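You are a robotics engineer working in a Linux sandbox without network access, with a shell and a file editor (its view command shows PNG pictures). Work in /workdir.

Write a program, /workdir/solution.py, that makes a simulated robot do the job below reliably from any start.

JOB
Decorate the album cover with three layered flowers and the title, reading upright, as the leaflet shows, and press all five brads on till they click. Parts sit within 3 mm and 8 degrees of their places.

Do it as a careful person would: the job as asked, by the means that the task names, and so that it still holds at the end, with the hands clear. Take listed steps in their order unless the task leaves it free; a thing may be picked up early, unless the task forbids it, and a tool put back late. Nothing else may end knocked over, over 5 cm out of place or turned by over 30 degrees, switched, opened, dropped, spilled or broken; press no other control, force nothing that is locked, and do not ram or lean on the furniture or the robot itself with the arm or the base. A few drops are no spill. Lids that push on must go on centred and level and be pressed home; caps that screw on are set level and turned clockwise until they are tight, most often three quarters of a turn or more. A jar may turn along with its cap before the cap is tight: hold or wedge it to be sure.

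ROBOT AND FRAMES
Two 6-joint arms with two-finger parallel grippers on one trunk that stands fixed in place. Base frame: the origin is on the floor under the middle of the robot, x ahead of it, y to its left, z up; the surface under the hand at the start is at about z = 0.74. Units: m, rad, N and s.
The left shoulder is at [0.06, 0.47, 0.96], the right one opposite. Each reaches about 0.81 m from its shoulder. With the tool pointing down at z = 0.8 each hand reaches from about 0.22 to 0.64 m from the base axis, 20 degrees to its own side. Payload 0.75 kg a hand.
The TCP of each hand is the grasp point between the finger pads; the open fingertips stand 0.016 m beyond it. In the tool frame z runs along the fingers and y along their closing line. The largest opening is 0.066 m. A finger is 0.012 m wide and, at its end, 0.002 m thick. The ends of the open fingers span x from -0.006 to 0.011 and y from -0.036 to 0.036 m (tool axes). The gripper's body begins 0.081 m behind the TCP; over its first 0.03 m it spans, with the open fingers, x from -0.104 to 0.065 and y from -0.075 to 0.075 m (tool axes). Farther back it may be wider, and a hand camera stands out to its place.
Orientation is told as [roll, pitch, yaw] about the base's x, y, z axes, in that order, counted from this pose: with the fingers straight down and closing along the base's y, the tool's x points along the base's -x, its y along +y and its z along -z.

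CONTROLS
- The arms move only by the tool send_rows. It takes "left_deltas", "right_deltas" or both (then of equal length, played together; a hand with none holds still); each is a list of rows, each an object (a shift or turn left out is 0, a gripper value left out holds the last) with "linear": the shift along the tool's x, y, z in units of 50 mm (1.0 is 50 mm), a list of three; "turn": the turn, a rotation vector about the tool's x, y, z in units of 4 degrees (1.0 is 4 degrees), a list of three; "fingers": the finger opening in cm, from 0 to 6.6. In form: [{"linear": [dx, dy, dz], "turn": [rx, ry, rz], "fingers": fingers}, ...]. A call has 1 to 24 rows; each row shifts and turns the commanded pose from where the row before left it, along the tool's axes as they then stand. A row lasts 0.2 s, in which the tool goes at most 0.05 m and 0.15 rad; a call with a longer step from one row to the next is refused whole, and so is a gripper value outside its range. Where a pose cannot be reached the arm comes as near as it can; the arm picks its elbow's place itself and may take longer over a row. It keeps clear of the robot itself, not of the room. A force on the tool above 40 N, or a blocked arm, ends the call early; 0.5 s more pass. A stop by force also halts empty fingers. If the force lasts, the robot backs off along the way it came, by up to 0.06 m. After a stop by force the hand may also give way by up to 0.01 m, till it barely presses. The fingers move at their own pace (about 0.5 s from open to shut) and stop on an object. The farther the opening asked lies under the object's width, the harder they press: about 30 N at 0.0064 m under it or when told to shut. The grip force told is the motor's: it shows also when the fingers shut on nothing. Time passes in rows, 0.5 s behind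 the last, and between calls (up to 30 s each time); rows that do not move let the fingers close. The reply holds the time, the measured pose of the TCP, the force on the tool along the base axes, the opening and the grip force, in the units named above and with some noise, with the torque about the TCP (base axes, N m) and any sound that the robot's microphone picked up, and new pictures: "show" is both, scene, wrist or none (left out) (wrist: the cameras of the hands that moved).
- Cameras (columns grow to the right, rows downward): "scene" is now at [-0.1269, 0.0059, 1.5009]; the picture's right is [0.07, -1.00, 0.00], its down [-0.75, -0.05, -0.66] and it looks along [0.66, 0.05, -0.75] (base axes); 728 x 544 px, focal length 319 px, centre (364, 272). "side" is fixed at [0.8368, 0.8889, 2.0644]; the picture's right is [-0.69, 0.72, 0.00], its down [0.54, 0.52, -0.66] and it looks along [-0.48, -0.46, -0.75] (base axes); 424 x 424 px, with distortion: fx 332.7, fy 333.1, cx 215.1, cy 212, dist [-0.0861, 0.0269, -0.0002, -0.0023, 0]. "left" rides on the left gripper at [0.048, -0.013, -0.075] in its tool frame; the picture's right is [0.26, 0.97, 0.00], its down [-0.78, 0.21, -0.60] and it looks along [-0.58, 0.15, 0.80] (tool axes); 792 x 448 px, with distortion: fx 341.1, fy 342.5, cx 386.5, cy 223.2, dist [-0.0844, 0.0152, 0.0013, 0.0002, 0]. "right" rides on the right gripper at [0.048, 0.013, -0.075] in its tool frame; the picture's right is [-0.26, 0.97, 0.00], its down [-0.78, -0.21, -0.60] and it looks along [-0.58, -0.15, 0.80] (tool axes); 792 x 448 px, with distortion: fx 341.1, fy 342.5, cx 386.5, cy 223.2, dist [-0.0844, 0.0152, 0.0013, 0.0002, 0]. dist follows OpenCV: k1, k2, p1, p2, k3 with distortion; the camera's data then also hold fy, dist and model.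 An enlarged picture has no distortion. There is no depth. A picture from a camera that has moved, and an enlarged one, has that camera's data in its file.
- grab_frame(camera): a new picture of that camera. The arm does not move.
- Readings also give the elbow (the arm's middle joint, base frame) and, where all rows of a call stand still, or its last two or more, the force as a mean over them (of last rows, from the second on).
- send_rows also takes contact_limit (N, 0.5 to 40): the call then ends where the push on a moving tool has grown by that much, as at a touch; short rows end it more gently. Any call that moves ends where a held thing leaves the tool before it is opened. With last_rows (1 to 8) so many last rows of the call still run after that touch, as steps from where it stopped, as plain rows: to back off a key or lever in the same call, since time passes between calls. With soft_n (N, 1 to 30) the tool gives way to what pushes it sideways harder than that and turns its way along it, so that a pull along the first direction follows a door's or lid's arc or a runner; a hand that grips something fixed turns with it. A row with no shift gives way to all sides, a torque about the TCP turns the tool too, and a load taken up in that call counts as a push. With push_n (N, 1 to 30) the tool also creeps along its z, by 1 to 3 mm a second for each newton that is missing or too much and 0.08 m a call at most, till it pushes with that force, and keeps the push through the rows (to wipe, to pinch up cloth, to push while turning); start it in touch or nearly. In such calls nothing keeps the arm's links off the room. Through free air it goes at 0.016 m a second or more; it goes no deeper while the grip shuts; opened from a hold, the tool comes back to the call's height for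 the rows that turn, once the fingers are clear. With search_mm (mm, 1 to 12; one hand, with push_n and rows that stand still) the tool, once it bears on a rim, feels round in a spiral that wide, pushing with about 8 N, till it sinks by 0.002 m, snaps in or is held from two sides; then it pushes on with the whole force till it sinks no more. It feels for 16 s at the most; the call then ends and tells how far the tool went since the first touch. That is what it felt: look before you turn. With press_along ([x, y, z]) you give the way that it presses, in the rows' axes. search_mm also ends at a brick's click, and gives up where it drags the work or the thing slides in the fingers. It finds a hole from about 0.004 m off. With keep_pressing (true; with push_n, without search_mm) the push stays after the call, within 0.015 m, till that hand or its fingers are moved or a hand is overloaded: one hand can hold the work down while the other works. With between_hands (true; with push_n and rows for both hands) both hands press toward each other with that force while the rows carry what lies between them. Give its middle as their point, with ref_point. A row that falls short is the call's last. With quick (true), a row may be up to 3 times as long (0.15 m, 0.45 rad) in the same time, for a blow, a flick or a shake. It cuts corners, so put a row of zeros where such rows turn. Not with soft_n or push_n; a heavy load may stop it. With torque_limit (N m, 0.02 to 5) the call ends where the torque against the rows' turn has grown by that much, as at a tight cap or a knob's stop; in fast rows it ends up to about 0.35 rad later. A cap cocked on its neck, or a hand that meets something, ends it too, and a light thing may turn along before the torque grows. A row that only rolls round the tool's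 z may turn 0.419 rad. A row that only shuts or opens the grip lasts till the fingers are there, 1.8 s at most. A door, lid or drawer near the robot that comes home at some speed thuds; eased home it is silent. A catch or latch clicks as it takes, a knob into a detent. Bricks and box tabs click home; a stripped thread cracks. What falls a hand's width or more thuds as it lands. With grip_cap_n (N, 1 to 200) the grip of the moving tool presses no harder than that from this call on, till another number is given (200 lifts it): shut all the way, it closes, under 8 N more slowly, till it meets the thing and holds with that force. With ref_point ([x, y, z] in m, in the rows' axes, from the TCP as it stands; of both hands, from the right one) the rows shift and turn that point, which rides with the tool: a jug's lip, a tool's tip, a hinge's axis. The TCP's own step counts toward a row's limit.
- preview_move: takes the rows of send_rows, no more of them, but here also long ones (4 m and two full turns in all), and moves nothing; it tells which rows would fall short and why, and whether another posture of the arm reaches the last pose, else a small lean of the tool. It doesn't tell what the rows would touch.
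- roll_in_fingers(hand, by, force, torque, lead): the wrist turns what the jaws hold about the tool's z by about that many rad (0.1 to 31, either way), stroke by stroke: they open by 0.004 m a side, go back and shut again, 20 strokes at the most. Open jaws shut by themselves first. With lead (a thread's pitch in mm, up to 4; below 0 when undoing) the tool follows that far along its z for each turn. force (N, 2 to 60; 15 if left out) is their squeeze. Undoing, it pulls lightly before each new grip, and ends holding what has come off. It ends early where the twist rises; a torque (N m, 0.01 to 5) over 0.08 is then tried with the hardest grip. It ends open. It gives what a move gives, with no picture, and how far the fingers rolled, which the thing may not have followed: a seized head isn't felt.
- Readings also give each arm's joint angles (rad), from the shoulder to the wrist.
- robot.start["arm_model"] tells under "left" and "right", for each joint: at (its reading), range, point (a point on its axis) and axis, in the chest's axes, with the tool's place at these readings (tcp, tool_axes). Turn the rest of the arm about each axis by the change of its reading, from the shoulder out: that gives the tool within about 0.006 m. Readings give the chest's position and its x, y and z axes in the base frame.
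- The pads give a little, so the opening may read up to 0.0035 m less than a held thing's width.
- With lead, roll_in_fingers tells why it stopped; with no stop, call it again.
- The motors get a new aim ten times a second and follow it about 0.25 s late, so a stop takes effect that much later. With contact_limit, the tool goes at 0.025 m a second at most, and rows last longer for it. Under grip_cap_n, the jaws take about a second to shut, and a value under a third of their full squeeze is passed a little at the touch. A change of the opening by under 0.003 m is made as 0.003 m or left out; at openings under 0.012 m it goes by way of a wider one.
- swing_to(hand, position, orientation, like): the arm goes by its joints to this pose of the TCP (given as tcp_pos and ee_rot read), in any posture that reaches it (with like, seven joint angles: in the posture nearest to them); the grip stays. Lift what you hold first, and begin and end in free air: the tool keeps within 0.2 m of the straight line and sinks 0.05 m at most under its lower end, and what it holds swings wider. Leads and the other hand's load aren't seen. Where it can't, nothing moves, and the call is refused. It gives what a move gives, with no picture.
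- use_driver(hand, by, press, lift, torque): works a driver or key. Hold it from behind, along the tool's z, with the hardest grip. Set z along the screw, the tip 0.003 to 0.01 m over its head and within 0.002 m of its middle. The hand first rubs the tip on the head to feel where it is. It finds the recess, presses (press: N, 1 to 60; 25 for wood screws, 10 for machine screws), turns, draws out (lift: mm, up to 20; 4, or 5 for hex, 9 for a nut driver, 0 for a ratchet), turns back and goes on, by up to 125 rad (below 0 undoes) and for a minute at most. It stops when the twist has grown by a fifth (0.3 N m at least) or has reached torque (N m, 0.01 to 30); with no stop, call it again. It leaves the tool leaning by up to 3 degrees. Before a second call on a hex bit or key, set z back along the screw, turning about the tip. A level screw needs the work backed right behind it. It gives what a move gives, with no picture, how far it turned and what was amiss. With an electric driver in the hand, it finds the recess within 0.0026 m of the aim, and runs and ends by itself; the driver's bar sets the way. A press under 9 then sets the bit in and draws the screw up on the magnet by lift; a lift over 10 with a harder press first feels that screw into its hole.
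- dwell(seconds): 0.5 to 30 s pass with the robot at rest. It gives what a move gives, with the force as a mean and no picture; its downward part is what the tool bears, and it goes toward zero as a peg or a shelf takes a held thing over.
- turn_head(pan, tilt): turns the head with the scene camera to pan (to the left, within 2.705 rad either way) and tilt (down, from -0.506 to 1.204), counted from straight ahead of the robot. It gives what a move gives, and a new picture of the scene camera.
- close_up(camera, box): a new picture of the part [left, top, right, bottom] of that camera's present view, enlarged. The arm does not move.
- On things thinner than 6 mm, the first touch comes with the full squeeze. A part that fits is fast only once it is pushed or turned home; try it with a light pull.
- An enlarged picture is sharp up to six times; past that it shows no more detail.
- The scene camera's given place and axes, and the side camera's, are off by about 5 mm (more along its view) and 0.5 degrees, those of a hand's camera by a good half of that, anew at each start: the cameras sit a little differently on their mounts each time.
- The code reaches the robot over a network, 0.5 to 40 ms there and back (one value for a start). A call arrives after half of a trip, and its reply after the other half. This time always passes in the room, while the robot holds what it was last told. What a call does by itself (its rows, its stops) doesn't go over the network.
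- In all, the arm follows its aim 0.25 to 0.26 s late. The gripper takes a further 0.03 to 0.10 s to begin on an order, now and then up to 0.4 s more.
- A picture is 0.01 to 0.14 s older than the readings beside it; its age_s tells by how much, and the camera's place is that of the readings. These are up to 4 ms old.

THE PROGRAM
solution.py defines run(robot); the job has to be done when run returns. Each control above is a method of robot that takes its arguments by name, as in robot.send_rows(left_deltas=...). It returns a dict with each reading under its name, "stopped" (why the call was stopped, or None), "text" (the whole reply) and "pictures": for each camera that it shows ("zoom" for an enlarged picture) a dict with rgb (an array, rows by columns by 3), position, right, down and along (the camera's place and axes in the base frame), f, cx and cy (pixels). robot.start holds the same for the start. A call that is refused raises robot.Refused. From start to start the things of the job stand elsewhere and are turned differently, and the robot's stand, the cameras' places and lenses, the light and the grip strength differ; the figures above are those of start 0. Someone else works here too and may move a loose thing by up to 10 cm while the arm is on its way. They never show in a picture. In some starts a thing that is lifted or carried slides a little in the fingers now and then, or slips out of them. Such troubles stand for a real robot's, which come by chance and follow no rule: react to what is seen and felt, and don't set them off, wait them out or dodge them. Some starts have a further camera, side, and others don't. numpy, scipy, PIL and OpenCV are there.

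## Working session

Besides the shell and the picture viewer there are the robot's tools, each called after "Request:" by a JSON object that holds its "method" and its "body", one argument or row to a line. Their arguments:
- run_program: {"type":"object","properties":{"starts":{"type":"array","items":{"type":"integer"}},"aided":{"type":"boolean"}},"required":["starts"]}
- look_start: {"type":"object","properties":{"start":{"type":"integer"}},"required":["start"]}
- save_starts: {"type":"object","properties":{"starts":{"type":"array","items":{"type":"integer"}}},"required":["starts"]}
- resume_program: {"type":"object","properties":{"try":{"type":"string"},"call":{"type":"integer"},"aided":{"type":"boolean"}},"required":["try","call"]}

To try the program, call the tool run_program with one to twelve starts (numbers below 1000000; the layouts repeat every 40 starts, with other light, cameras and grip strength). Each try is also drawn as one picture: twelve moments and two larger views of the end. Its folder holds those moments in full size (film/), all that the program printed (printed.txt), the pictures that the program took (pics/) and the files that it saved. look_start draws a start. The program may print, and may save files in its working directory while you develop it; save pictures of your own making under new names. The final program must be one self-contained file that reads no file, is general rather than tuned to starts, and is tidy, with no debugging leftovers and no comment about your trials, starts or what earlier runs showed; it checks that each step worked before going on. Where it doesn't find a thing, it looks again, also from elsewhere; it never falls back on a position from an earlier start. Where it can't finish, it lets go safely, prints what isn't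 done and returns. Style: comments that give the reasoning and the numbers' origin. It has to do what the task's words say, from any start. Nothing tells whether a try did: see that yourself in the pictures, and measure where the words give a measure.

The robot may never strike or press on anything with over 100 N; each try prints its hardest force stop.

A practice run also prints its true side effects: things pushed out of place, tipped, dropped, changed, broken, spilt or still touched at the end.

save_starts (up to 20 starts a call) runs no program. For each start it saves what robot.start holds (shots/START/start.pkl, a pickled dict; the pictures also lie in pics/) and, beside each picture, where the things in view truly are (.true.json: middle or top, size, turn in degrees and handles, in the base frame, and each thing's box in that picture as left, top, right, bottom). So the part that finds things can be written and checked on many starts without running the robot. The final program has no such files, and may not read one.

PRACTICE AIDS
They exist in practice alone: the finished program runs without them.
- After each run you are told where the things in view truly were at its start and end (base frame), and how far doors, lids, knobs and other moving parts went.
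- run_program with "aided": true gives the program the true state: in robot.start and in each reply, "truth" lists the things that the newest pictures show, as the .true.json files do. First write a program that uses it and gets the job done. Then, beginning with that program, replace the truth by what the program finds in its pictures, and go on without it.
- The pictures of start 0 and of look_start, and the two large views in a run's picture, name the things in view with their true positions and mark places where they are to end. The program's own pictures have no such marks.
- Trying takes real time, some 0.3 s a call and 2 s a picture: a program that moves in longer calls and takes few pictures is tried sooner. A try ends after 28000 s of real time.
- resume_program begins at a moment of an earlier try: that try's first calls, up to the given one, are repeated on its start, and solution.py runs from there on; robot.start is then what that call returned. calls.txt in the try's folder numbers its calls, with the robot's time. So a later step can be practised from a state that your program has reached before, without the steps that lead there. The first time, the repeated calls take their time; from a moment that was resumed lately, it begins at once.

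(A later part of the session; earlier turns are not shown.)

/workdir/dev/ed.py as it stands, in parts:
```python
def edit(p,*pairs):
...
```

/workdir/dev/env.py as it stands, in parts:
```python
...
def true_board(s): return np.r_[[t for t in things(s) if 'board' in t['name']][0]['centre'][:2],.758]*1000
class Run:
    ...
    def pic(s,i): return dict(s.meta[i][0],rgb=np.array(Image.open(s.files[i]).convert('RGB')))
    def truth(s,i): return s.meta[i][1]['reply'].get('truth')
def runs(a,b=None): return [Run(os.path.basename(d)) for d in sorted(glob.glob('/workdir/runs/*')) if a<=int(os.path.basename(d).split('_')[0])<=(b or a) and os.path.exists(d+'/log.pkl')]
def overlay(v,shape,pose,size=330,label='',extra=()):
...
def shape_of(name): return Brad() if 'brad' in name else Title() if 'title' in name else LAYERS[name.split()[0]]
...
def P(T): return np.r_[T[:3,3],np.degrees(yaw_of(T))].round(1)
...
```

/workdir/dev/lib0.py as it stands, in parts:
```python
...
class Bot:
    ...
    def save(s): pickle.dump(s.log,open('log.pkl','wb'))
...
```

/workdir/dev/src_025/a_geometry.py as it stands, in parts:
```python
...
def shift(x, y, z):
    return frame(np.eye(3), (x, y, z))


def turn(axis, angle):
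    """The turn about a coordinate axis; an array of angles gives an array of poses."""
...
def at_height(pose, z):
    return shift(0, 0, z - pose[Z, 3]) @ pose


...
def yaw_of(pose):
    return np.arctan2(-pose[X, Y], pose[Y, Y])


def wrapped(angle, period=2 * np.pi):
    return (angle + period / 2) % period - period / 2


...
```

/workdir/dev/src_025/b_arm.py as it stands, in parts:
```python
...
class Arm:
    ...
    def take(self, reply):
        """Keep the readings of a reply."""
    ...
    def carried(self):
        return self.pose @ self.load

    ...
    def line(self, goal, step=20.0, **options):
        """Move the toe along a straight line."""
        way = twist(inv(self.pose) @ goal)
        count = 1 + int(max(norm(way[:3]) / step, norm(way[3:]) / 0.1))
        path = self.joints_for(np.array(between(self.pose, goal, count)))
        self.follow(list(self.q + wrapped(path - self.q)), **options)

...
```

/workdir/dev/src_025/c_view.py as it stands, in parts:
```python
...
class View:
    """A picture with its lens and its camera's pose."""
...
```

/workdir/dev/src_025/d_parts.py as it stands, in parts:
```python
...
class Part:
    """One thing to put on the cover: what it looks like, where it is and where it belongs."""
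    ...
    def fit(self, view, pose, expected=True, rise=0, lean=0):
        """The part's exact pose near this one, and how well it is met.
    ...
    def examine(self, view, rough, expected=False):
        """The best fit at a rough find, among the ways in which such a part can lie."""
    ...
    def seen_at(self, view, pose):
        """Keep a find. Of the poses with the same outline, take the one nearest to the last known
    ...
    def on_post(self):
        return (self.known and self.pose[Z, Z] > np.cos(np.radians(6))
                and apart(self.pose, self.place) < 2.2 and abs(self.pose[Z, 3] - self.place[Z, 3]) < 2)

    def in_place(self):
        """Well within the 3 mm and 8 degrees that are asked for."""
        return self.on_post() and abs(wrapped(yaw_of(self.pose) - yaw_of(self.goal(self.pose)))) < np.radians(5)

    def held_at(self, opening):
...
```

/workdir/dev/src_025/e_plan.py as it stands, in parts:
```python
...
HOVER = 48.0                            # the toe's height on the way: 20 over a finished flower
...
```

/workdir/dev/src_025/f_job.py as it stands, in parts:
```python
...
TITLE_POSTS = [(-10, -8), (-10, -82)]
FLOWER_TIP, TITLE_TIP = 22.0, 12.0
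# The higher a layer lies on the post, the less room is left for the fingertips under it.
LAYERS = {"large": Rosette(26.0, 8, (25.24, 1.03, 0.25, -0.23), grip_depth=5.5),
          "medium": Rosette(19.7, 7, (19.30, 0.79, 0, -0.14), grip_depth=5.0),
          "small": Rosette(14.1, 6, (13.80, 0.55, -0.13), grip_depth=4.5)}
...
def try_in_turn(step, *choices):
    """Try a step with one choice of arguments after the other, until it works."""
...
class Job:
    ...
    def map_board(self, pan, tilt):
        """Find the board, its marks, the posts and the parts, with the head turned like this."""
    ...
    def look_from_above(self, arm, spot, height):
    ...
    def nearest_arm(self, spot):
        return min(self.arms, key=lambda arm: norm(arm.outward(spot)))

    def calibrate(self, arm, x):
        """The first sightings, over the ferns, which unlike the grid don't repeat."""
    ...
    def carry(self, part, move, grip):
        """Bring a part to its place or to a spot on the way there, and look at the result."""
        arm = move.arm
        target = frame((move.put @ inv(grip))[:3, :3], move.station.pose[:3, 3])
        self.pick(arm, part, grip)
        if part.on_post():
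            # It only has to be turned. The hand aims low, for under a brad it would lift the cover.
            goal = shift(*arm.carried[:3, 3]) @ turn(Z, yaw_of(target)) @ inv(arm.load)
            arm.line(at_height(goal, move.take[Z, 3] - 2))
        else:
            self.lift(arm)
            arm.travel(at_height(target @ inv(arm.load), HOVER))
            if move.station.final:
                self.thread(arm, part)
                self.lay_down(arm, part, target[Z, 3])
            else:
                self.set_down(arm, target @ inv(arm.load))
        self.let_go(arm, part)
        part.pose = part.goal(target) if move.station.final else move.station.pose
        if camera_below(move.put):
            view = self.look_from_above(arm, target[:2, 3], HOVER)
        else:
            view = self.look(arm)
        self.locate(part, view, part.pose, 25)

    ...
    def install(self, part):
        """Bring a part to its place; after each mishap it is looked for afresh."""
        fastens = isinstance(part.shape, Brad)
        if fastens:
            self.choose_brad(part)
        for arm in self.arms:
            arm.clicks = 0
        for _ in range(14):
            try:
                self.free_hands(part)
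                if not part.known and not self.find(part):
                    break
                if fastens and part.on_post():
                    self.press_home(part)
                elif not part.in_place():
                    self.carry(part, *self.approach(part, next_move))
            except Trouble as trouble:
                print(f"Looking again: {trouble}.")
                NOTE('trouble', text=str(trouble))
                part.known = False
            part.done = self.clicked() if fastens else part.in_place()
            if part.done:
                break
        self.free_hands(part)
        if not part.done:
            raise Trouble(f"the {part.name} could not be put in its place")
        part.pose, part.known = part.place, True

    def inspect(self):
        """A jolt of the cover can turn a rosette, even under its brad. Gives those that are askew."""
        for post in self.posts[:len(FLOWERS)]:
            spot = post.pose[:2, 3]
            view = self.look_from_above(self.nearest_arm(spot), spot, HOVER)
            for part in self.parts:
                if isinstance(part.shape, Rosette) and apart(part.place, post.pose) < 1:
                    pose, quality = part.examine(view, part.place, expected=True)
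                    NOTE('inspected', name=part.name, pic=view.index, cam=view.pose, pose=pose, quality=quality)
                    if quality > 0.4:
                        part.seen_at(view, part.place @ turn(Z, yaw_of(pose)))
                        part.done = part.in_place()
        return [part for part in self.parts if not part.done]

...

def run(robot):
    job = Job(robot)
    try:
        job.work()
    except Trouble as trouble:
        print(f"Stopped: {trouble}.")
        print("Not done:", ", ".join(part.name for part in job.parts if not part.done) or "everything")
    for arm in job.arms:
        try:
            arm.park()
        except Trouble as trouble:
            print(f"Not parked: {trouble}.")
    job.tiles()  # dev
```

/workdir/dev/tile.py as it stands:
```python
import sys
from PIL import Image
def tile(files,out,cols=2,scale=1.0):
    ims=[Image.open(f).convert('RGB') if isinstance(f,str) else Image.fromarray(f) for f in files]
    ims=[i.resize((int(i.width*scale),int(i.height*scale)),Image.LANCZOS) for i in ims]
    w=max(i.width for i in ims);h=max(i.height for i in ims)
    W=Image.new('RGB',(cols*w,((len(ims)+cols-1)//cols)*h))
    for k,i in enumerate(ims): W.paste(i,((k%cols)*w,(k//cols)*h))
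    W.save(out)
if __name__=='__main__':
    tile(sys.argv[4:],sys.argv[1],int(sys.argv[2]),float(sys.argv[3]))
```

```bash
cd /workdir; cat src/c_view.py; ls runs | tail -30
```

```text
# ---------------------------------------------------------------------------------------------
# Pictures and the map of the board
# ---------------------------------------------------------------------------------------------

# The kit, as measured on it. The board lies on the table and the cover in brackets on the board.
TABLE_HEIGHT = 740.0
BOARD_HALF, BOARD_THICKNESS = np.array([165.0, 345.0]), 18.0
COVER_MIDDLE, COVER_HALF, COVER_TOP = np.array([40.0, 0.0]), 102.5, 3.0
SPINE = 14.0                            # the brown strip along the cover's left edge
COVER_GREEN = np.array([0.50, 0.69, 0.42])      # as multiples of the board's grey
GRID_PITCH, GRID_ORIGIN = 25.42, np.array([0.1, -12.7])
# Built into the board: nine pinned stands for the rosettes and a pair of rests for the title.
STANDS, STAND_TOP, PIN_TOP = np.array(list(itertools.product((80, -10, -100), (265, 175, -250)))), 12.0, 16.0
TITLE_REST, TITLE_REST_TOP = np.array([-115, 0]), 10.0


def told_pose(picture):
    """The camera's pose in the base frame, as the robot believes it to be."""
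    axes = np.array([picture["right"], picture["down"], picture["along"]]).T
    return frame(Rotation.from_matrix(axes).as_matrix(), 1000 * np.array(picture["position"]))


def lattice(middle, half, spacing):
    """Points of a level patch round `middle`; rows run along x and columns along y."""
    counts = np.ceil(np.broadcast_to(half, 2) / spacing - 1e-6)
    x, y = np.meshgrid(*[np.arange(-n, n + 1) * spacing for n in counts], indexing="ij")
    return np.stack([x, y, np.zeros_like(x)], -1) + middle


class View:
    """A picture with its lens and its camera's pose."""

    def __init__(self, picture, pose):
        self.rgb = np.asarray(picture["rgb"], np.float32)
        self.size = np.array(self.rgb.shape[1::-1])
        self.pose = pose
        self.focal = np.array([picture["f"], picture.get("fy", picture["f"])])
        self.centre = np.array([picture["cx"], picture["cy"]]) - 0.5
        self.distortion = np.array(picture.get("dist", np.zeros(5)), float)
        self.free = np.ones(self.rgb.shape[:2], np.float32)     # 0 where the fingers are
        self.grey = None                                        # the board's colour in this camera
        self.ceiling = np.percentile(self.rgb.max(-1), 99.7)    # where its colours wash out

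    @property
    def near(self):
        return self.pose[Z, 3] < 300

    def project(self, points):
        local = apply(inv(self.pose), points)
        depth = np.maximum(local[..., Z], 1.0)
        x, y = local[..., X] / depth, local[..., Y] / depth
        k1, k2, p1, p2, k3 = self.distortion
        r = np.minimum(x * x + y * y, 4)
        gain = 1 + r * (k1 + r * (k2 + r * k3))
        return self.centre + self.focal * np.stack(
            [x * gain + 2 * p1 * x * y + p2 * (r + 2 * x * x),
             y * gain + 2 * p2 * x * y + p1 * (r + 2 * y * y)], -1)

    def at(self, pixels, layer=None):
        """The picture, or another layer of its size, at these pixels (two axes of them at most)."""
        grid = np.float32(pixels).reshape(-1, pixels.shape[-2], 2)
        if layer is None:
            values = cv2.remap(self.rgb, grid, None, cv2.INTER_LINEAR, borderMode=cv2.BORDER_REPLICATE)
            return values.reshape(pixels.shape[:-1] + (3,))
        return cv2.remap(layer, grid, None, cv2.INTER_NEAREST).reshape(pixels.shape[:-1])

    def colours(self, points):
        return self.at(self.project(points))

    def shows(self, points):
        return self.at(self.project(points), self.free) > 0

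    def slid(self, pose, z):
        """The pose moved along the line of sight to this height."""
        ray = pose[:3, 3] - self.pose[:3, 3]
        return shift(*ray * (z - pose[Z, 3]) / ray[Z]) @ pose

    def off_centre(self, point):
        """0 in the middle of the picture, 1 at its border."""
        return abs(2 * self.project(point) / self.size - 1).max()


def fit_pose(pose, residuals, scale, spread):
    """One robust Gauss-Newton step; `spread` is how freely each of the six components may move."""
    now = residuals(pose)
    weights = np.repeat(1 / (scale + (now ** 2).sum(1) / scale), now.shape[1])
    slopes = np.array([(residuals(nudged(pose, probe * 1e-4)) - now).ravel() * 1e4
                       for probe in np.diag(spread)]).T * weights[:, None]
    step = np.linalg.solve(slopes.T @ slopes + np.eye(6), -slopes.T @ (now.ravel() * weights))
    return nudged(pose, step * spread)


class BoardMap:
    """Marks by which a camera finds its pose: the grid's crossings and patches of the ferns."""

    SPACING, HALF = 0.4, 7.2            # a mark is 37 x 37 samples, about as fine as the pictures

    def __init__(self, views):
        """Map the board from enlarged pictures of the head camera, and correct their pose."""
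        line = np.exp(-0.5 * (lattice(0, self.HALF, self.SPACING)[..., :2] / 0.5) ** 2)
        cross = np.float32(line.max(-1))
        cross -= cv2.GaussianBlur(cross, (0, 0), 3)
        self.marks = [(point, cross)
                      for point in lattice((*GRID_ORIGIN, 0), BOARD_HALF, GRID_PITCH).reshape(-1, 3)
                      if (abs(point[:2]) < BOARD_HALF - 8).all()
                      and abs(point[:2] - COVER_MIDDLE).max() > COVER_HALF + 10]
        points, misses = self.register(views, 10)
        # The printed lines are not quite evenly spaced: put each where it is seen.
        for point, _ in self.marks:
            for axis in (X, Y):
                same = abs(points[:, axis] - point[axis]) < 2
                point[axis] += np.median(misses[same, axis]) if same.any() else 0
        for point in lattice((*COVER_MIDDLE, COVER_TOP), 94, 9.4).reshape(-1, 3):
            view = min(views, key=lambda view: view.off_centre(point))
            patch = view.colours(lattice(point, self.HALF + 8 * self.SPACING, self.SPACING))
            pattern, inner = self.relief(patch)[8:-8, 8:-8], patch[8:-8, 8:-8] / view.grey
            detail = np.linalg.eigvalsh(np.cov([slope.ravel() for slope in np.gradient(pattern)]))
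            # Only flat, green patches with detail in every direction: no posts, no blank cloth.
            if detail[0] > 1e-4 and (inner[..., 1] > 1.08 * inner[..., 0]).mean() > 0.995:
                self.marks.append((point, pattern))

    @staticmethod
    def relief(patch):
        """Fine light and dark detail, free of shadows and of the picture's brightness."""
        light = np.log(patch @ np.float32([0.4, 0.5, 0.1]) + 8)
        return np.clip(cv2.GaussianBlur(light, (0, 0), 0.7) - cv2.GaussianBlur(light, (0, 0), 3),
                       -0.12, 0.12)

    def matches(self, view, reach):
        """Each mark that is found within `reach`, with the camera's ray to it."""
        shown = view.shows(np.array([point for point, _ in self.marks]))
        for point, pattern in itertools.compress(self.marks, shown):
            if point[Z] == 0 and reach > GRID_PITCH / 2:
                continue                # so far off, one crossing cannot be told from the next
            patch = self.relief(view.colours(lattice(point, self.HALF + reach, self.SPACING)))
            score = cv2.matchTemplate(patch, pattern, cv2.TM_CCOEFF_NORMED)
            i, j = np.unravel_index(score.argmax(), score.shape)
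            if score[i, j] > 0.5 and 0 < min(i, j) and max(i, j) < len(score) - 1:
                before, peak, after = np.array([score[i - 1:i + 2, j], score[i, j - 1:j + 2]]).T
                place = (i, j) + (before - after) / (2 * (before - 2 * peak + after) - 1e-9)
                seen = point + (*(place - len(score) // 2) * self.SPACING, 0)
                yield point, apply(inv(view.pose), seen)

    def register(self, views, reach):
        """Correct the pose that these views share. Gives the matched marks and their misses."""
        def misses(pose):
            rays = local @ pose[:3, :3].T
            return (pose[:3, 3] + rays * (points - pose[:3, 3])[:, Z:] / rays[:, Z:] - points)[:, :2]

        pose = views[0].pose
        for within in (reach, 4, 1.6):
            found = [match for view in views for match in self.matches(view, within)]
            if len(found) < 6:
                raise Trouble("too little of the board is in view")
            points, local = map(np.array, zip(*found))
            for scale in np.geomspace(within, 0.2, 10):
                pose = fit_pose(pose, misses, scale, [20] * 3 + [0.1] * 3)
            for view in views:
                view.pose = pose
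        good = norm(misses(pose), axis=1) < 0.8
        if good.sum() < max(6, 0.6 * len(good)):
            raise Trouble("the picture does not match the board")
        # The white balance comes from the plain ground round the marks, where it is not in shadow.
        greys = []
        for point in points[good]:
            view = min(views, key=lambda view: view.off_centre(point))
            plain = np.percentile(view.colours(point + ring(6, 0, 21)), 30, axis=0)
            greys.append(plain / COVER_GREEN if point[Z] else plain)
        greys.sort(key=sum)
        for view in views:
            view.grey = np.median(greys[len(greys) // 3:], 0)
        return points[good], misses(pose)[good]


def find_board(picture):
    """The board's pose in the base frame, from the green cover on it; None if that isn't seen."""
    view = View(picture, told_pose(picture))
    spacing, top = 2.0, TABLE_HEIGHT + BOARD_THICKNESS
    points = lattice((550, 0, top + COVER_TOP), (400, 600), spacing)
    red, green, blue = np.moveaxis(cv2.GaussianBlur(view.colours(points), (0, 0), 1) + 8, -1, 0)
    mask = np.uint8((green > 1.05 * red) & (green * green > 1.5 * red * blue) & view.shows(points))
    mask = cv2.morphologyEx(mask, cv2.MORPH_OPEN, np.ones((3, 3), np.uint8))
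    for contour in cv2.findContours(mask, cv2.RETR_EXTERNAL, cv2.CHAIN_APPROX_NONE)[0]:
        outline = np.float32(points[contour[:, 0, 1], contour[:, 0, 0], :2])
        middle, sides, angle = cv2.minAreaRect(outline)
        if (abs(np.array(sides) - (2 * COVER_HALF - SPINE / 2)).max() < 22
                and cv2.contourArea(outline) > 0.8 * sides[0] * sides[1]):
            yaw = np.radians(wrapped(angle, 90))
            return shift(*middle, top) @ turn(Z, yaw) @ shift(*(-COVER_MIDDLE + (0, SPINE / 2)), 0)
    return None
023_start101
023_start40
023_start50
023_start51
023_start61
023_start65
023_start68
023_start73
023_start75
023_start78
024_start101
024_start102
024_start118
024_start40
024_start44
024_start61
024_start62
024_start75
025_start202
025_start203
025_start205
025_start206
025_start207
025_start208
025_start209
025_start212
025_start213
025_start214
025_start222
025_start62
```

```bash
cd /workdir/dev; cat > iv.py <<'E'
from env import *
ims=[]
for n in ('025_start202','025_start206','025_start203','025_start208'):
    r=Run(n)
    for d in [d for d in r['inspected'] if 'medium orange' in d['name']][-1:]+[d for d in r['found'] if 'medium orange' in d['name'] and d['pose'][2,3]<13][:1]:
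        v=View(r.pic(d['pic']),d['cam']); ims.append(overlay(v,LAYERS['medium'],d['pose'],380,f"{r.start} {d['tag']} {P(d['pose'])} q{d['quality']:.2f}"))
Image.fromarray(np.vstack([np.hstack(ims[0::2]),np.hstack(ims[1::2])])).save('/tmp/iv.png')
E
python iv.py
```

```text
(no output)
```

View /tmp/iv.png

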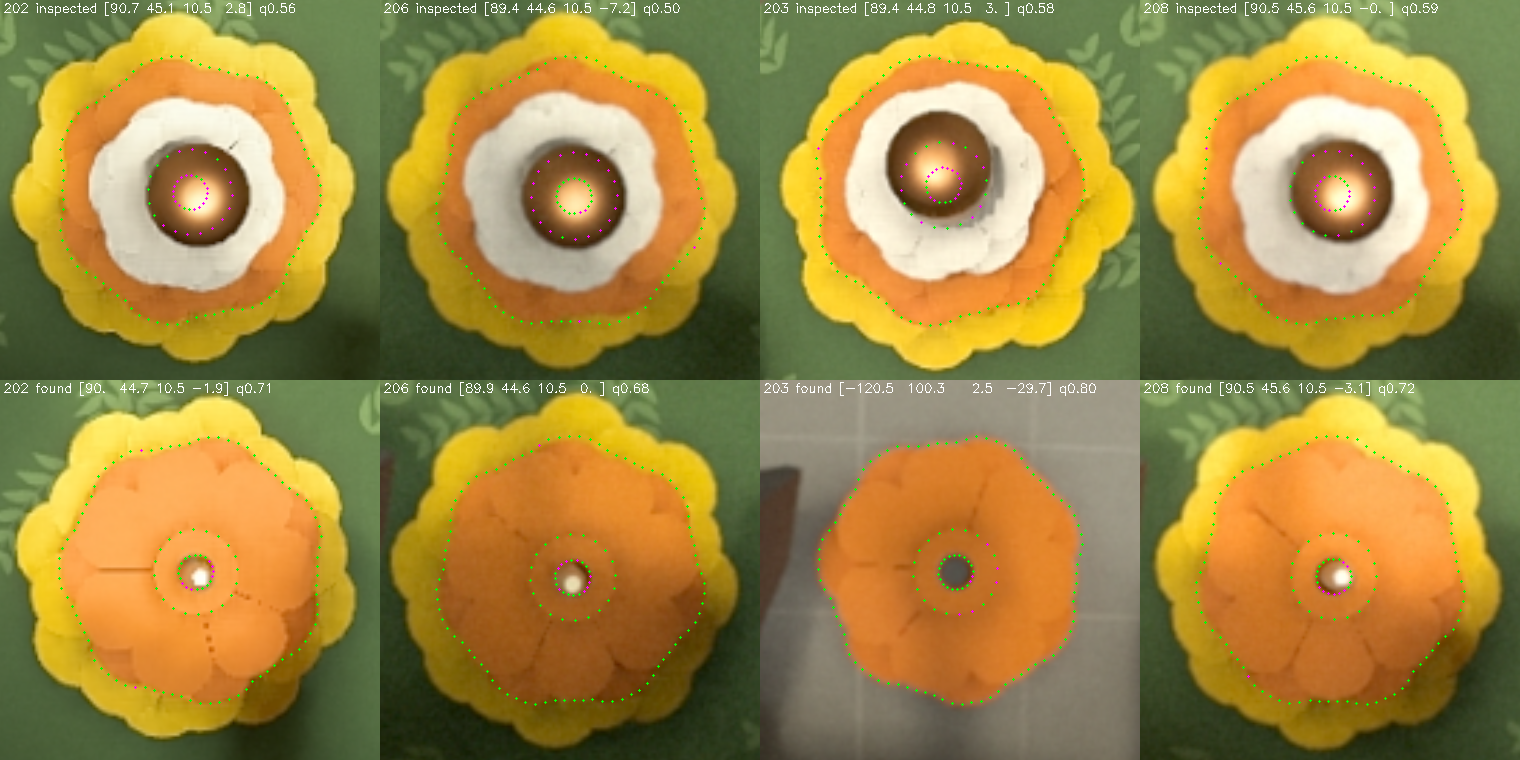

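```bash
cd /workdir/dev; cat > iv2.py <<'E'
from env import *
rows=[]
for r in runs(17,25):
    B=true_board(r.start)
    for d in r['inspected']:
        k=['large','medium','small'].index(d['name'].split()[0]); per=360/(8-k); p=d['pose'][:3,3]
        ts=[t for t in r.truth(d['pic']) or [] if 'rosette' in t['name'] and t['name'].split()[0]==d['name'].split()[0] and norm((np.array(t['centre'])*1000-B)[:2]-p[:2])<4]
        if not ts: continue
        tr=wrapped(ts[0]['yaw']+90,per)
        v=View(r.pic(d['pic']),d['cam']); part=Part(d['name'],shape_of(d['name']),d['name'].split()[1],d['pose'],22)
        pose=d['pose']; es=[wrapped(np.degrees(yaw_of(pose))-tr,per)]
        for _ in range(3):
            pose,q=part.fit(v,pose); es.append(wrapped(np.degrees(yaw_of(pose))-tr,per))
        rows.append([k]+es)
a=np.array(rows)
for k in range(3):
    b=a[a[:,0]==k,1:]; print(k,len(b),b.std(0),abs(b).max(0))
E
python iv2.py
```

```text
0 153 [1.2  1.16 1.1  1.1 ] [13.48 12.88 12.05 12.08]
1 153 [2.32 2.26 2.1  1.99] [25.55 25.55 23.99 22.21]
2 153 [0.78 0.67 0.66 0.65] [2.78 2.55 2.27 2.45]
```

```bash
cd /workdir/dev; sed -i 's/        rows.append(\[k\]+es)/        if max(map(abs,es))>2.5: print(r.dir[-12:],d["call"],d["name"],tr,np.round(es,1),round(d["quality"],2),round(q,2))\n        if max(map(abs,es))<10: rows.append([k]+es)/' iv2.py; python iv2.py
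```

```text
/017_start54 578 medium orange rosette 0.0 [-2.6 -2.6 -2.6 -2.6] 0.61 0.61
/017_start64 528 medium orange rosette 1.0 [-7.2 -3.9 -3.4 -4.2] 0.51 0.51
/017_start64 550 medium orange rosette 1.0 [-1.8 -2.5 -4.3 -3.3] 0.52 0.53
/020_start40 657 small yellow rosette 0.0 [2.8 0.8 1.  0.9] 0.6 0.59
/020_start51 614 small yellow rosette 2.0 [ 0.8 -2.5 -1.9 -1.9] 0.58 0.58
/020_start83 618 medium orange rosette -1.0 [-3.   0.6  2.   2.1] 0.58 0.58
/021_start62 778 large red rosette -2.0 [-13.5 -12.9 -12.1 -12.1] 0.4 0.39
/021_start62 778 medium pink rosette -0.7142857142857153 [-25.5  25.6 -24.  -22.2] 0.42 0.39
/024_start40 590 medium orange rosette 3.0 [-1.9 -4.1 -2.2 -3.9] 0.48 0.51
025_start202 611 medium orange rosette 0.0 [-5.1 -3.  -3.1 -3.2] 0.59 0.59
025_start203 609 medium orange rosette 1.0 [2.  3.1 1.3 2. ] 0.58 0.55
025_start206 593 medium orange rosette 0.0 [-7.2 -4.3 -4.3 -4.2] 0.5 0.55
0 152 [0.52 0.54 0.53 0.53] [1.54 1.47 1.34 1.25]
1 152 [1.12 0.9  0.88 0.91] [7.21 4.33 4.26 4.23]
2 153 [0.78 0.67 0.66 0.65] [2.78 2.55 2.27 2.45]
```

```bash
cd /workdir/dev; ./tlf 025_start222 636 790 2>&1 | cut -c1-210 | head -60; cat x4.py
```

```text
638 inspected pic 137 pose[90.2 44.6 5.5 -5. ] quality 0.64 TRUE[90. 44. 5.] -6.0 t0
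638 inspected pic 137 pose[90.3 45.1 10.5 -1.3] quality 0.65 TRUE[90. 45. 10.] 0.0 t0
638 inspected pic 137 pose[90.5 44.9 15.5 -0.1] quality 0.69 TRUE[90. 44. 14.] 0.0 t0
643 inspected pic 138 pose[ 94.6 -54.7 5.5 0.1] quality 0.65 TRUE[ 94. -55. 5.] 135.0 t0
643 inspected pic 138 pose[ 94.6 -54.6 10.5 1.5] quality 0.72 TRUE[ 94. -56. 10.] 207.0 t0
643 inspected pic 138 pose[ 94.8 -56.5 15.5 -1.2] quality 0.65 TRUE[ 94. -56. 14.] 58.0 t0
648 inspected pic 139 pose[-14.5 58.5 5.5 -1.2] quality 0.64 TRUE[-15. 58. 5.] -1.0 t0
648 inspected pic 139 pose[-14.5 57.5 10.5 -0.7] quality 0.68 TRUE[-15. 57. 10.] -1.0 t0
648 inspected pic 139 pose[-14.8 57.4 15.5 0.2] quality 0.65 TRUE[-15. 57. 14.] 0.0 t0
648 MOVE large yellow rosette 13.6 left [87.6 46.2 4.2] (-23, 36) [87.5 46. 4.2] (-18, 36)
653 found pic 140 pose[90.2 44.7 5.5 -6.4] quality 0.64 TRUE[90. 44. 5.] -6.0 t0
660 gripped pic 141 pose[90.6 44.9 5.6 -5.9] quality 0.70 before[ 88.3 45.5 4.1 155.4] toe[ 88.3 46.4 4.3 155.5] take[ 87.7 45.8 4.2 155.6] width 48.80 TRUE[90. 45. 5.] -6.0 t0
666 found pic 142 pose[90.6 44.8 5.5 0. ] quality 0.66 TRUE[91. 45. 5.] 0.0 t0
671 inspected pic 143 pose[90.4 44.5 5.5 -0.5] quality 0.63 TRUE[91. 45. 5.] 0.0 t0
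671 inspected pic 143 pose[90.2 45. 10.5 4.9] quality 0.68 TRUE[91. 45. 10.] 5.0 t0
671 inspected pic 143 pose[90.4 44.8 15.5 5.2] quality 0.69 TRUE[91. 45. 14.] 5.0 t0
676 inspected pic 144 pose[ 94.4 -55. 5.5 -0.2] quality 0.65 TRUE[ 95. -55. 5.] 135.0 t0
676 inspected pic 144 pose[ 94.6 -54.7 10.5 1.6] quality 0.71 TRUE[ 95. -55. 10.] 207.0 t0
676 inspected pic 144 pose[ 94.6 -55.5 15.5 -12.5] quality 0.50 TRUE[ 95. -54. 14.] 47.0 t0
681 inspected pic 145 pose[-14.7 58.4 5.5 -1.1] quality 0.64 TRUE[-14. 58. 5.] -1.0 t0
681 inspected pic 145 pose[-14.6 57.4 10.5 -0.9] quality 0.67 TRUE[-14. 58. 10.] -1.0 t0
681 inspected pic 145 pose[-15. 57.3 15.5 -0. ] quality 0.64 TRUE[-15. 57. 14.] 0.0 t0
681 MOVE small white rosette 10.3 left [88.2 47.3 14.2] (-49, 42) [88.4 47.4 14.2] (-54, 42)
683 found pic 146 pose[90.5 44.9 15.5 5.8] quality 0.71 TRUE[91. 45. 14.] 5.0 t0
688 gripped pic 147 pose[90.2 44.7 15.5 5.3] quality 0.66 before[ 88. 47.4 13.5 132.7] toe[ 87.7 47.5 13.4 132.4] take[ 88.6 47. 14.2 131.8] width 26.00 TRUE[90. 45. 14.] 5.0 t1
694 found pic 148 pose[90.2 45.1 15.5 -1.3] quality 0.68 TRUE[90. 44. 14.] -2.0 t0
694 trouble text no hand gets at the small yellow rosette
699 found pic 149 pose[ 94.8 -55.4 15.5 -14.5] quality 0.54 TRUE[ 95. -55. 14.] 46.0 t0
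699 trouble text no hand gets at the small yellow rosette
701 missing pic 150 pose[ 94.8 -55.4 15.5 -14.5] TRUE[ 95. -55. 14.] 46.0 t0
709 SURVEY
712 missing pic 157 pose[ 18.1 -213.9 2.5 -0. ] TRUE[ 95. -55. 14.] 46.0 t0
712 missing pic 157 pose[ 18.1 -143.9 2.5 -0. ] TRUE[ 95. -55. 14.] 46.0 t0
712 missing pic 157 pose[ 18.1 -73.9 2.5 -0. ] TRUE[ 95. -55. 14.] 46.0 t0
712 missing pic 157 pose[ 88.1 -213.9 2.5 -0. ] TRUE[ 95. -55. 14.] 46.0 t0
712 missing pic 157 pose[ 88.1 -143.9 2.5 -0. ] TRUE[ 95. -55. 14.] 46.0 t0
712 missing pic 157 pose[ 88.1 -73.9 2.5 -0. ] TRUE[ 95. -55. 14.] 46.0 t0
712 missing pic 157 pose[ 158.1 -213.9 2.5 -0. ] TRUE[ 95. -55. 14.] 46.0 t0
712 missing pic 157 pose[ 158.1 -143.9 2.5 -0. ] TRUE[ 95. -55. 14.] 46.0 t0
712 missing pic 157 pose[158.1 -73.9 2.5 -0. ] TRUE[ 95. -55. 14.] 46.0 t0
714 missing pic 158 pose[ -49.4 -152.1 2.5 -0. ] TRUE[ 95. -55. 14.] 46.0 t0
714 missing pic 158 pose[-49.4 -82.1 2.5 -0. ] TRUE[-15. 57. 14.] 0.0 t0
714 missing pic 158 pose[-49.4 -12.1 2.5 -0. ] TRUE[-15. 57. 14.] 0.0 t0
714 missing pic 158 pose[ 20.6 -152.1 2.5 -0. ] TRUE[ 95. -55. 14.] 46.0 t0
714 missing pic 158 pose[ 20.6 -82.1 2.5 -0. ] TRUE[ 95. -55. 14.] 46.0 t0
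714 missing pic 158 pose[ 20.6 -12.1 2.5 -0. ] TRUE[-15. 57. 14.] 0.0 t0
714 missing pic 158 pose[ 90.6 -152.1 2.5 -0. ] TRUE[ 95. -55. 14.] 46.0 t0
714 found pic 158 pose[ 94.7 -54.7 15.5 -16.2] quality 0.65 TRUE[ 95. -55. 14.] 46.0 t0
714 trouble text no hand gets at the small yellow rosette
716 missing pic 159 pose[ 94.7 -54.7 15.5 -16.2] TRUE[ 95. -55. 14.] 46.0 t0
724 SURVEY
727 missing pic 166 pose[ 17.3 -213.1 2.5 -0. ] TRUE[ 95. -55. 14.] 46.0 t0
727 missing pic 166 pose[ 17.3 -143.1 2.5 -0. ] TRUE[ 95. -55. 14.] 46.0 t0
727 missing pic 166 pose[ 17.3 -73.1 2.5 -0. ] TRUE[ 95. -55. 14.] 46.0 t0
727 missing pic 166 pose[ 87.3 -213.1 2.5 -0. ] TRUE[ 95. -55. 14.] 46.0 t0
727 missing pic 166 pose[ 87.3 -143.1 2.5 -0. ] TRUE[ 95. -55. 14.] 46.0 t0
727 missing pic 166 pose[ 87.3 -73.1 2.5 -0. ] TRUE[ 95. -55. 14.] 46.0 t0
727 missing pic 166 pose[ 157.3 -213.1 2.5 -0. ] TRUE[ 95. -55. 14.] 46.0 t0
727 missing pic 166 pose[ 157.3 -143.1 2.5 -0. ] TRUE[ 95. -55. 14.] 46.0 t0
727 missing pic 166 pose[157.3 -73.1 2.5 -0. ] TRUE[ 95. -55. 14.] 46.0 t0

def work(self):
    self.map_board(0,0.9)
    for arm in reversed(self.arms): self.calibrate(arm,-10)
    for part in self.parts[10:]:
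        self.install(part)
Job.work=work
```

```bash
cd /workdir/dev; cat ed.py; python - <<'E'
from ed import edit
edit('d_parts.py',
('''    def in_place(self):
        """Well within the 3 mm and 8 degrees that are asked for."""
        return self.on_post() and abs(wrapped(yaw_of(self.pose) - yaw_of(self.goal(self.pose)))) < np.radians(5)
''','''    def in_place(self, skew):
        """Whether it is on its post, and turned by less than so many degrees."""
        return self.on_post() and abs(yaw_of(inv(self.goal(self.pose)) @ self.pose)) < np.radians(skew)
'''))
edit('f_job.py',
('''            # It only has to be turned. The hand aims low, for under a brad it would lift the cover.
            goal = shift(*arm.carried[:3, 3]) @ turn(Z, yaw_of(target)) @ inv(arm.load)
            arm.line(at_height(goal, move.take[Z, 3] - 2))
''','''            # It only has to be turned: just clear of the layer below, which it would drag along.
            goal = shift(*arm.carried[:3, 3]) @ turn(Z, yaw_of(target)) @ inv(arm.load)
            arm.line(at_height(goal, move.take[Z, 3] + 1.5))
'''),
('''            arm.clicks = 0
        for _ in range(14):
''','''            arm.clicks = 0
        # At first half of the skew is kept in reserve; less, each time the part has to be turned.
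        skew = ALLOWED_SKEW / 2
        for _ in range(14):
'''),
('''                elif not part.in_place():
''','''                elif not part.in_place(skew):
                    skew = min(skew + part.on_post(), ALLOWED_SKEW)
'''),
('else part.in_place()','else part.in_place(skew)'),
(('    def inspect(self):','def run(robot):'),'''    def is_straight(self, part, skew):
        """Look at a rosette on its post. As its petals are shallow, a bad look is checked by a second."""
        spot = part.place[:2, 3]
        for height in (HOVER, HOVER + 15):
            view = self.look_from_above(self.nearest_arm(spot), spot, height)
            pose, quality = part.fit(view, part.examine(view, part.place, expected=True)[0])
            if quality > 0.45:
                part.seen_at(view, part.place @ turn(Z, yaw_of(pose)))
            if part.in_place(skew):
                return True
        return False

    def straighten(self, skew):
        """A jolt of the cover can spin a rosette. Turn back those that are more askew than this,
        each flower from the bottom up, because the upper layers ride along."""
        rosettes = sorted((part for part in self.parts if isinstance(part.shape, Rosette)),
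                          key=lambda part: tuple(part.place[:3, 3]))
        for _ in range(3):
            untouched = True
            for part in rosettes:
                if not self.is_straight(part, skew):
                    part.done = untouched = False
                    self.install(part)
            if untouched:
                return

    def work(self):
        try_in_turn(self.map_board, (0, 0.9), (0.3, 0.85), (-0.3, 0.85), (0, 0.7))
        for arm in reversed(self.arms):
            try_in_turn(self.calibrate, (arm, -10), (arm, 20), (arm, 50))
        # Under a brad the layers are hard to turn singly, so the check before the brads is stricter.
        for brads, skew in ((False, ALLOWED_SKEW - 2), (True, ALLOWED_SKEW)):
            for part in self.parts:
                if isinstance(part.shape, Brad) == brads:
                    self.install(part)
            try_in_turn(self.straighten, (skew,), (skew,))


'''),
('''FLOWER_TIP, TITLE_TIP = 22.0, 12.0
''','''FLOWER_TIP, TITLE_TIP = 22.0, 12.0
ALLOWED_SKEW = 8.0                      # degrees, as the job says; the posts see to its 3 mm
'''))
E
cat > x7.py <<'E'

def work(self):
    self.map_board(0,0.9)
    for arm in reversed(self.arms): self.calibrate(arm,-10)
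    rng=np.random.default_rng(int(abs(self.board[0,3])*1000))
    for part in self.parts[:9]:
        place=part.place
        if rng.random()<0.5: part.place=place@turn(Z,np.radians(rng.choice([-1,1])*rng.uniform(8,16)))
        self.install(part); part.place=part.pose=place
    self.straighten(6)
Job.work=work
E
cd ..; tail -70 src/f_job.py; python dev/build.py x7.py rec.py
```

```text
def edit(p,*pairs):
    p='/workdir/src/'+p if '/' not in p else p
    s=open(p).read()
    for old,new in pairs:
        if isinstance(old,tuple): old=s[s.index(old[0]):s.index(old[1],s.index(old[0])) if old[1] else None]
        assert s.count(old)==1,(p,old,s.count(old))
        s=s.replace(old,new)
    open(p,'w').write(s)
                if not part.known and not self.find(part):
                    break
                if fastens and part.on_post():
                    self.press_home(part)
                elif not part.in_place(skew):
                    skew = min(skew + part.on_post(), ALLOWED_SKEW)
                    self.carry(part, *self.approach(part, next_move))
            except Trouble as trouble:
                print(f"Looking again: {trouble}.")
                NOTE('trouble', text=str(trouble))
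                part.known = False
            part.done = self.clicked() if fastens else part.in_place(skew)
            if part.done:
                break
        self.free_hands(part)
        if not part.done:
            raise Trouble(f"the {part.name} could not be put in its place")
        part.pose, part.known = part.place, True

    def is_straight(self, part, skew):
        """Look at a rosette on its post. As its petals are shallow, a bad look is checked by a second."""
        spot = part.place[:2, 3]
        for height in (HOVER, HOVER + 15):
            view = self.look_from_above(self.nearest_arm(spot), spot, height)
            pose, quality = part.fit(view, part.examine(view, part.place, expected=True)[0])
            if quality > 0.45:
                part.seen_at(view, part.place @ turn(Z, yaw_of(pose)))
            if part.in_place(skew):
                return True
        return False

    def straighten(self, skew):
        """A jolt of the cover can spin a rosette. Turn back those that are more askew than this,
        each flower from the bottom up, because the upper layers ride along."""
        rosettes = sorted((part for part in self.parts if isinstance(part.shape, Rosette)),
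                          key=lambda part: tuple(part.place[:3, 3]))
        for _ in range(3):
            untouched = True
            for part in rosettes:
                if not self.is_straight(part, skew):
                    part.done = untouched = False
                    self.install(part)
            if untouched:
                return

    def work(self):
        try_in_turn(self.map_board, (0, 0.9), (0.3, 0.85), (-0.3, 0.85), (0, 0.7))
        for arm in reversed(self.arms):
            try_in_turn(self.calibrate, (arm, -10), (arm, 20), (arm, 50))
        # Under a brad the layers are hard to turn singly, so the check before the brads is stricter.
        for brads, skew in ((False, ALLOWED_SKEW - 2), (True, ALLOWED_SKEW)):
            for part in self.parts:
                if isinstance(part.shape, Brad) == brads:
                    self.install(part)
            try_in_turn(self.straighten, (skew,), (skew,))


def run(robot):
    job = Job(robot)
    try:
        job.work()
    except Trouble as trouble:
        print(f"Stopped: {trouble}.")
        print("Not done:", ", ".join(part.name for part in job.parts if not part.done) or "everything")
    for arm in job.arms:
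        try:
            arm.park()
        except Trouble as trouble:
            print(f"Not parked: {trouble}.")
    job.tiles()  # dev
```

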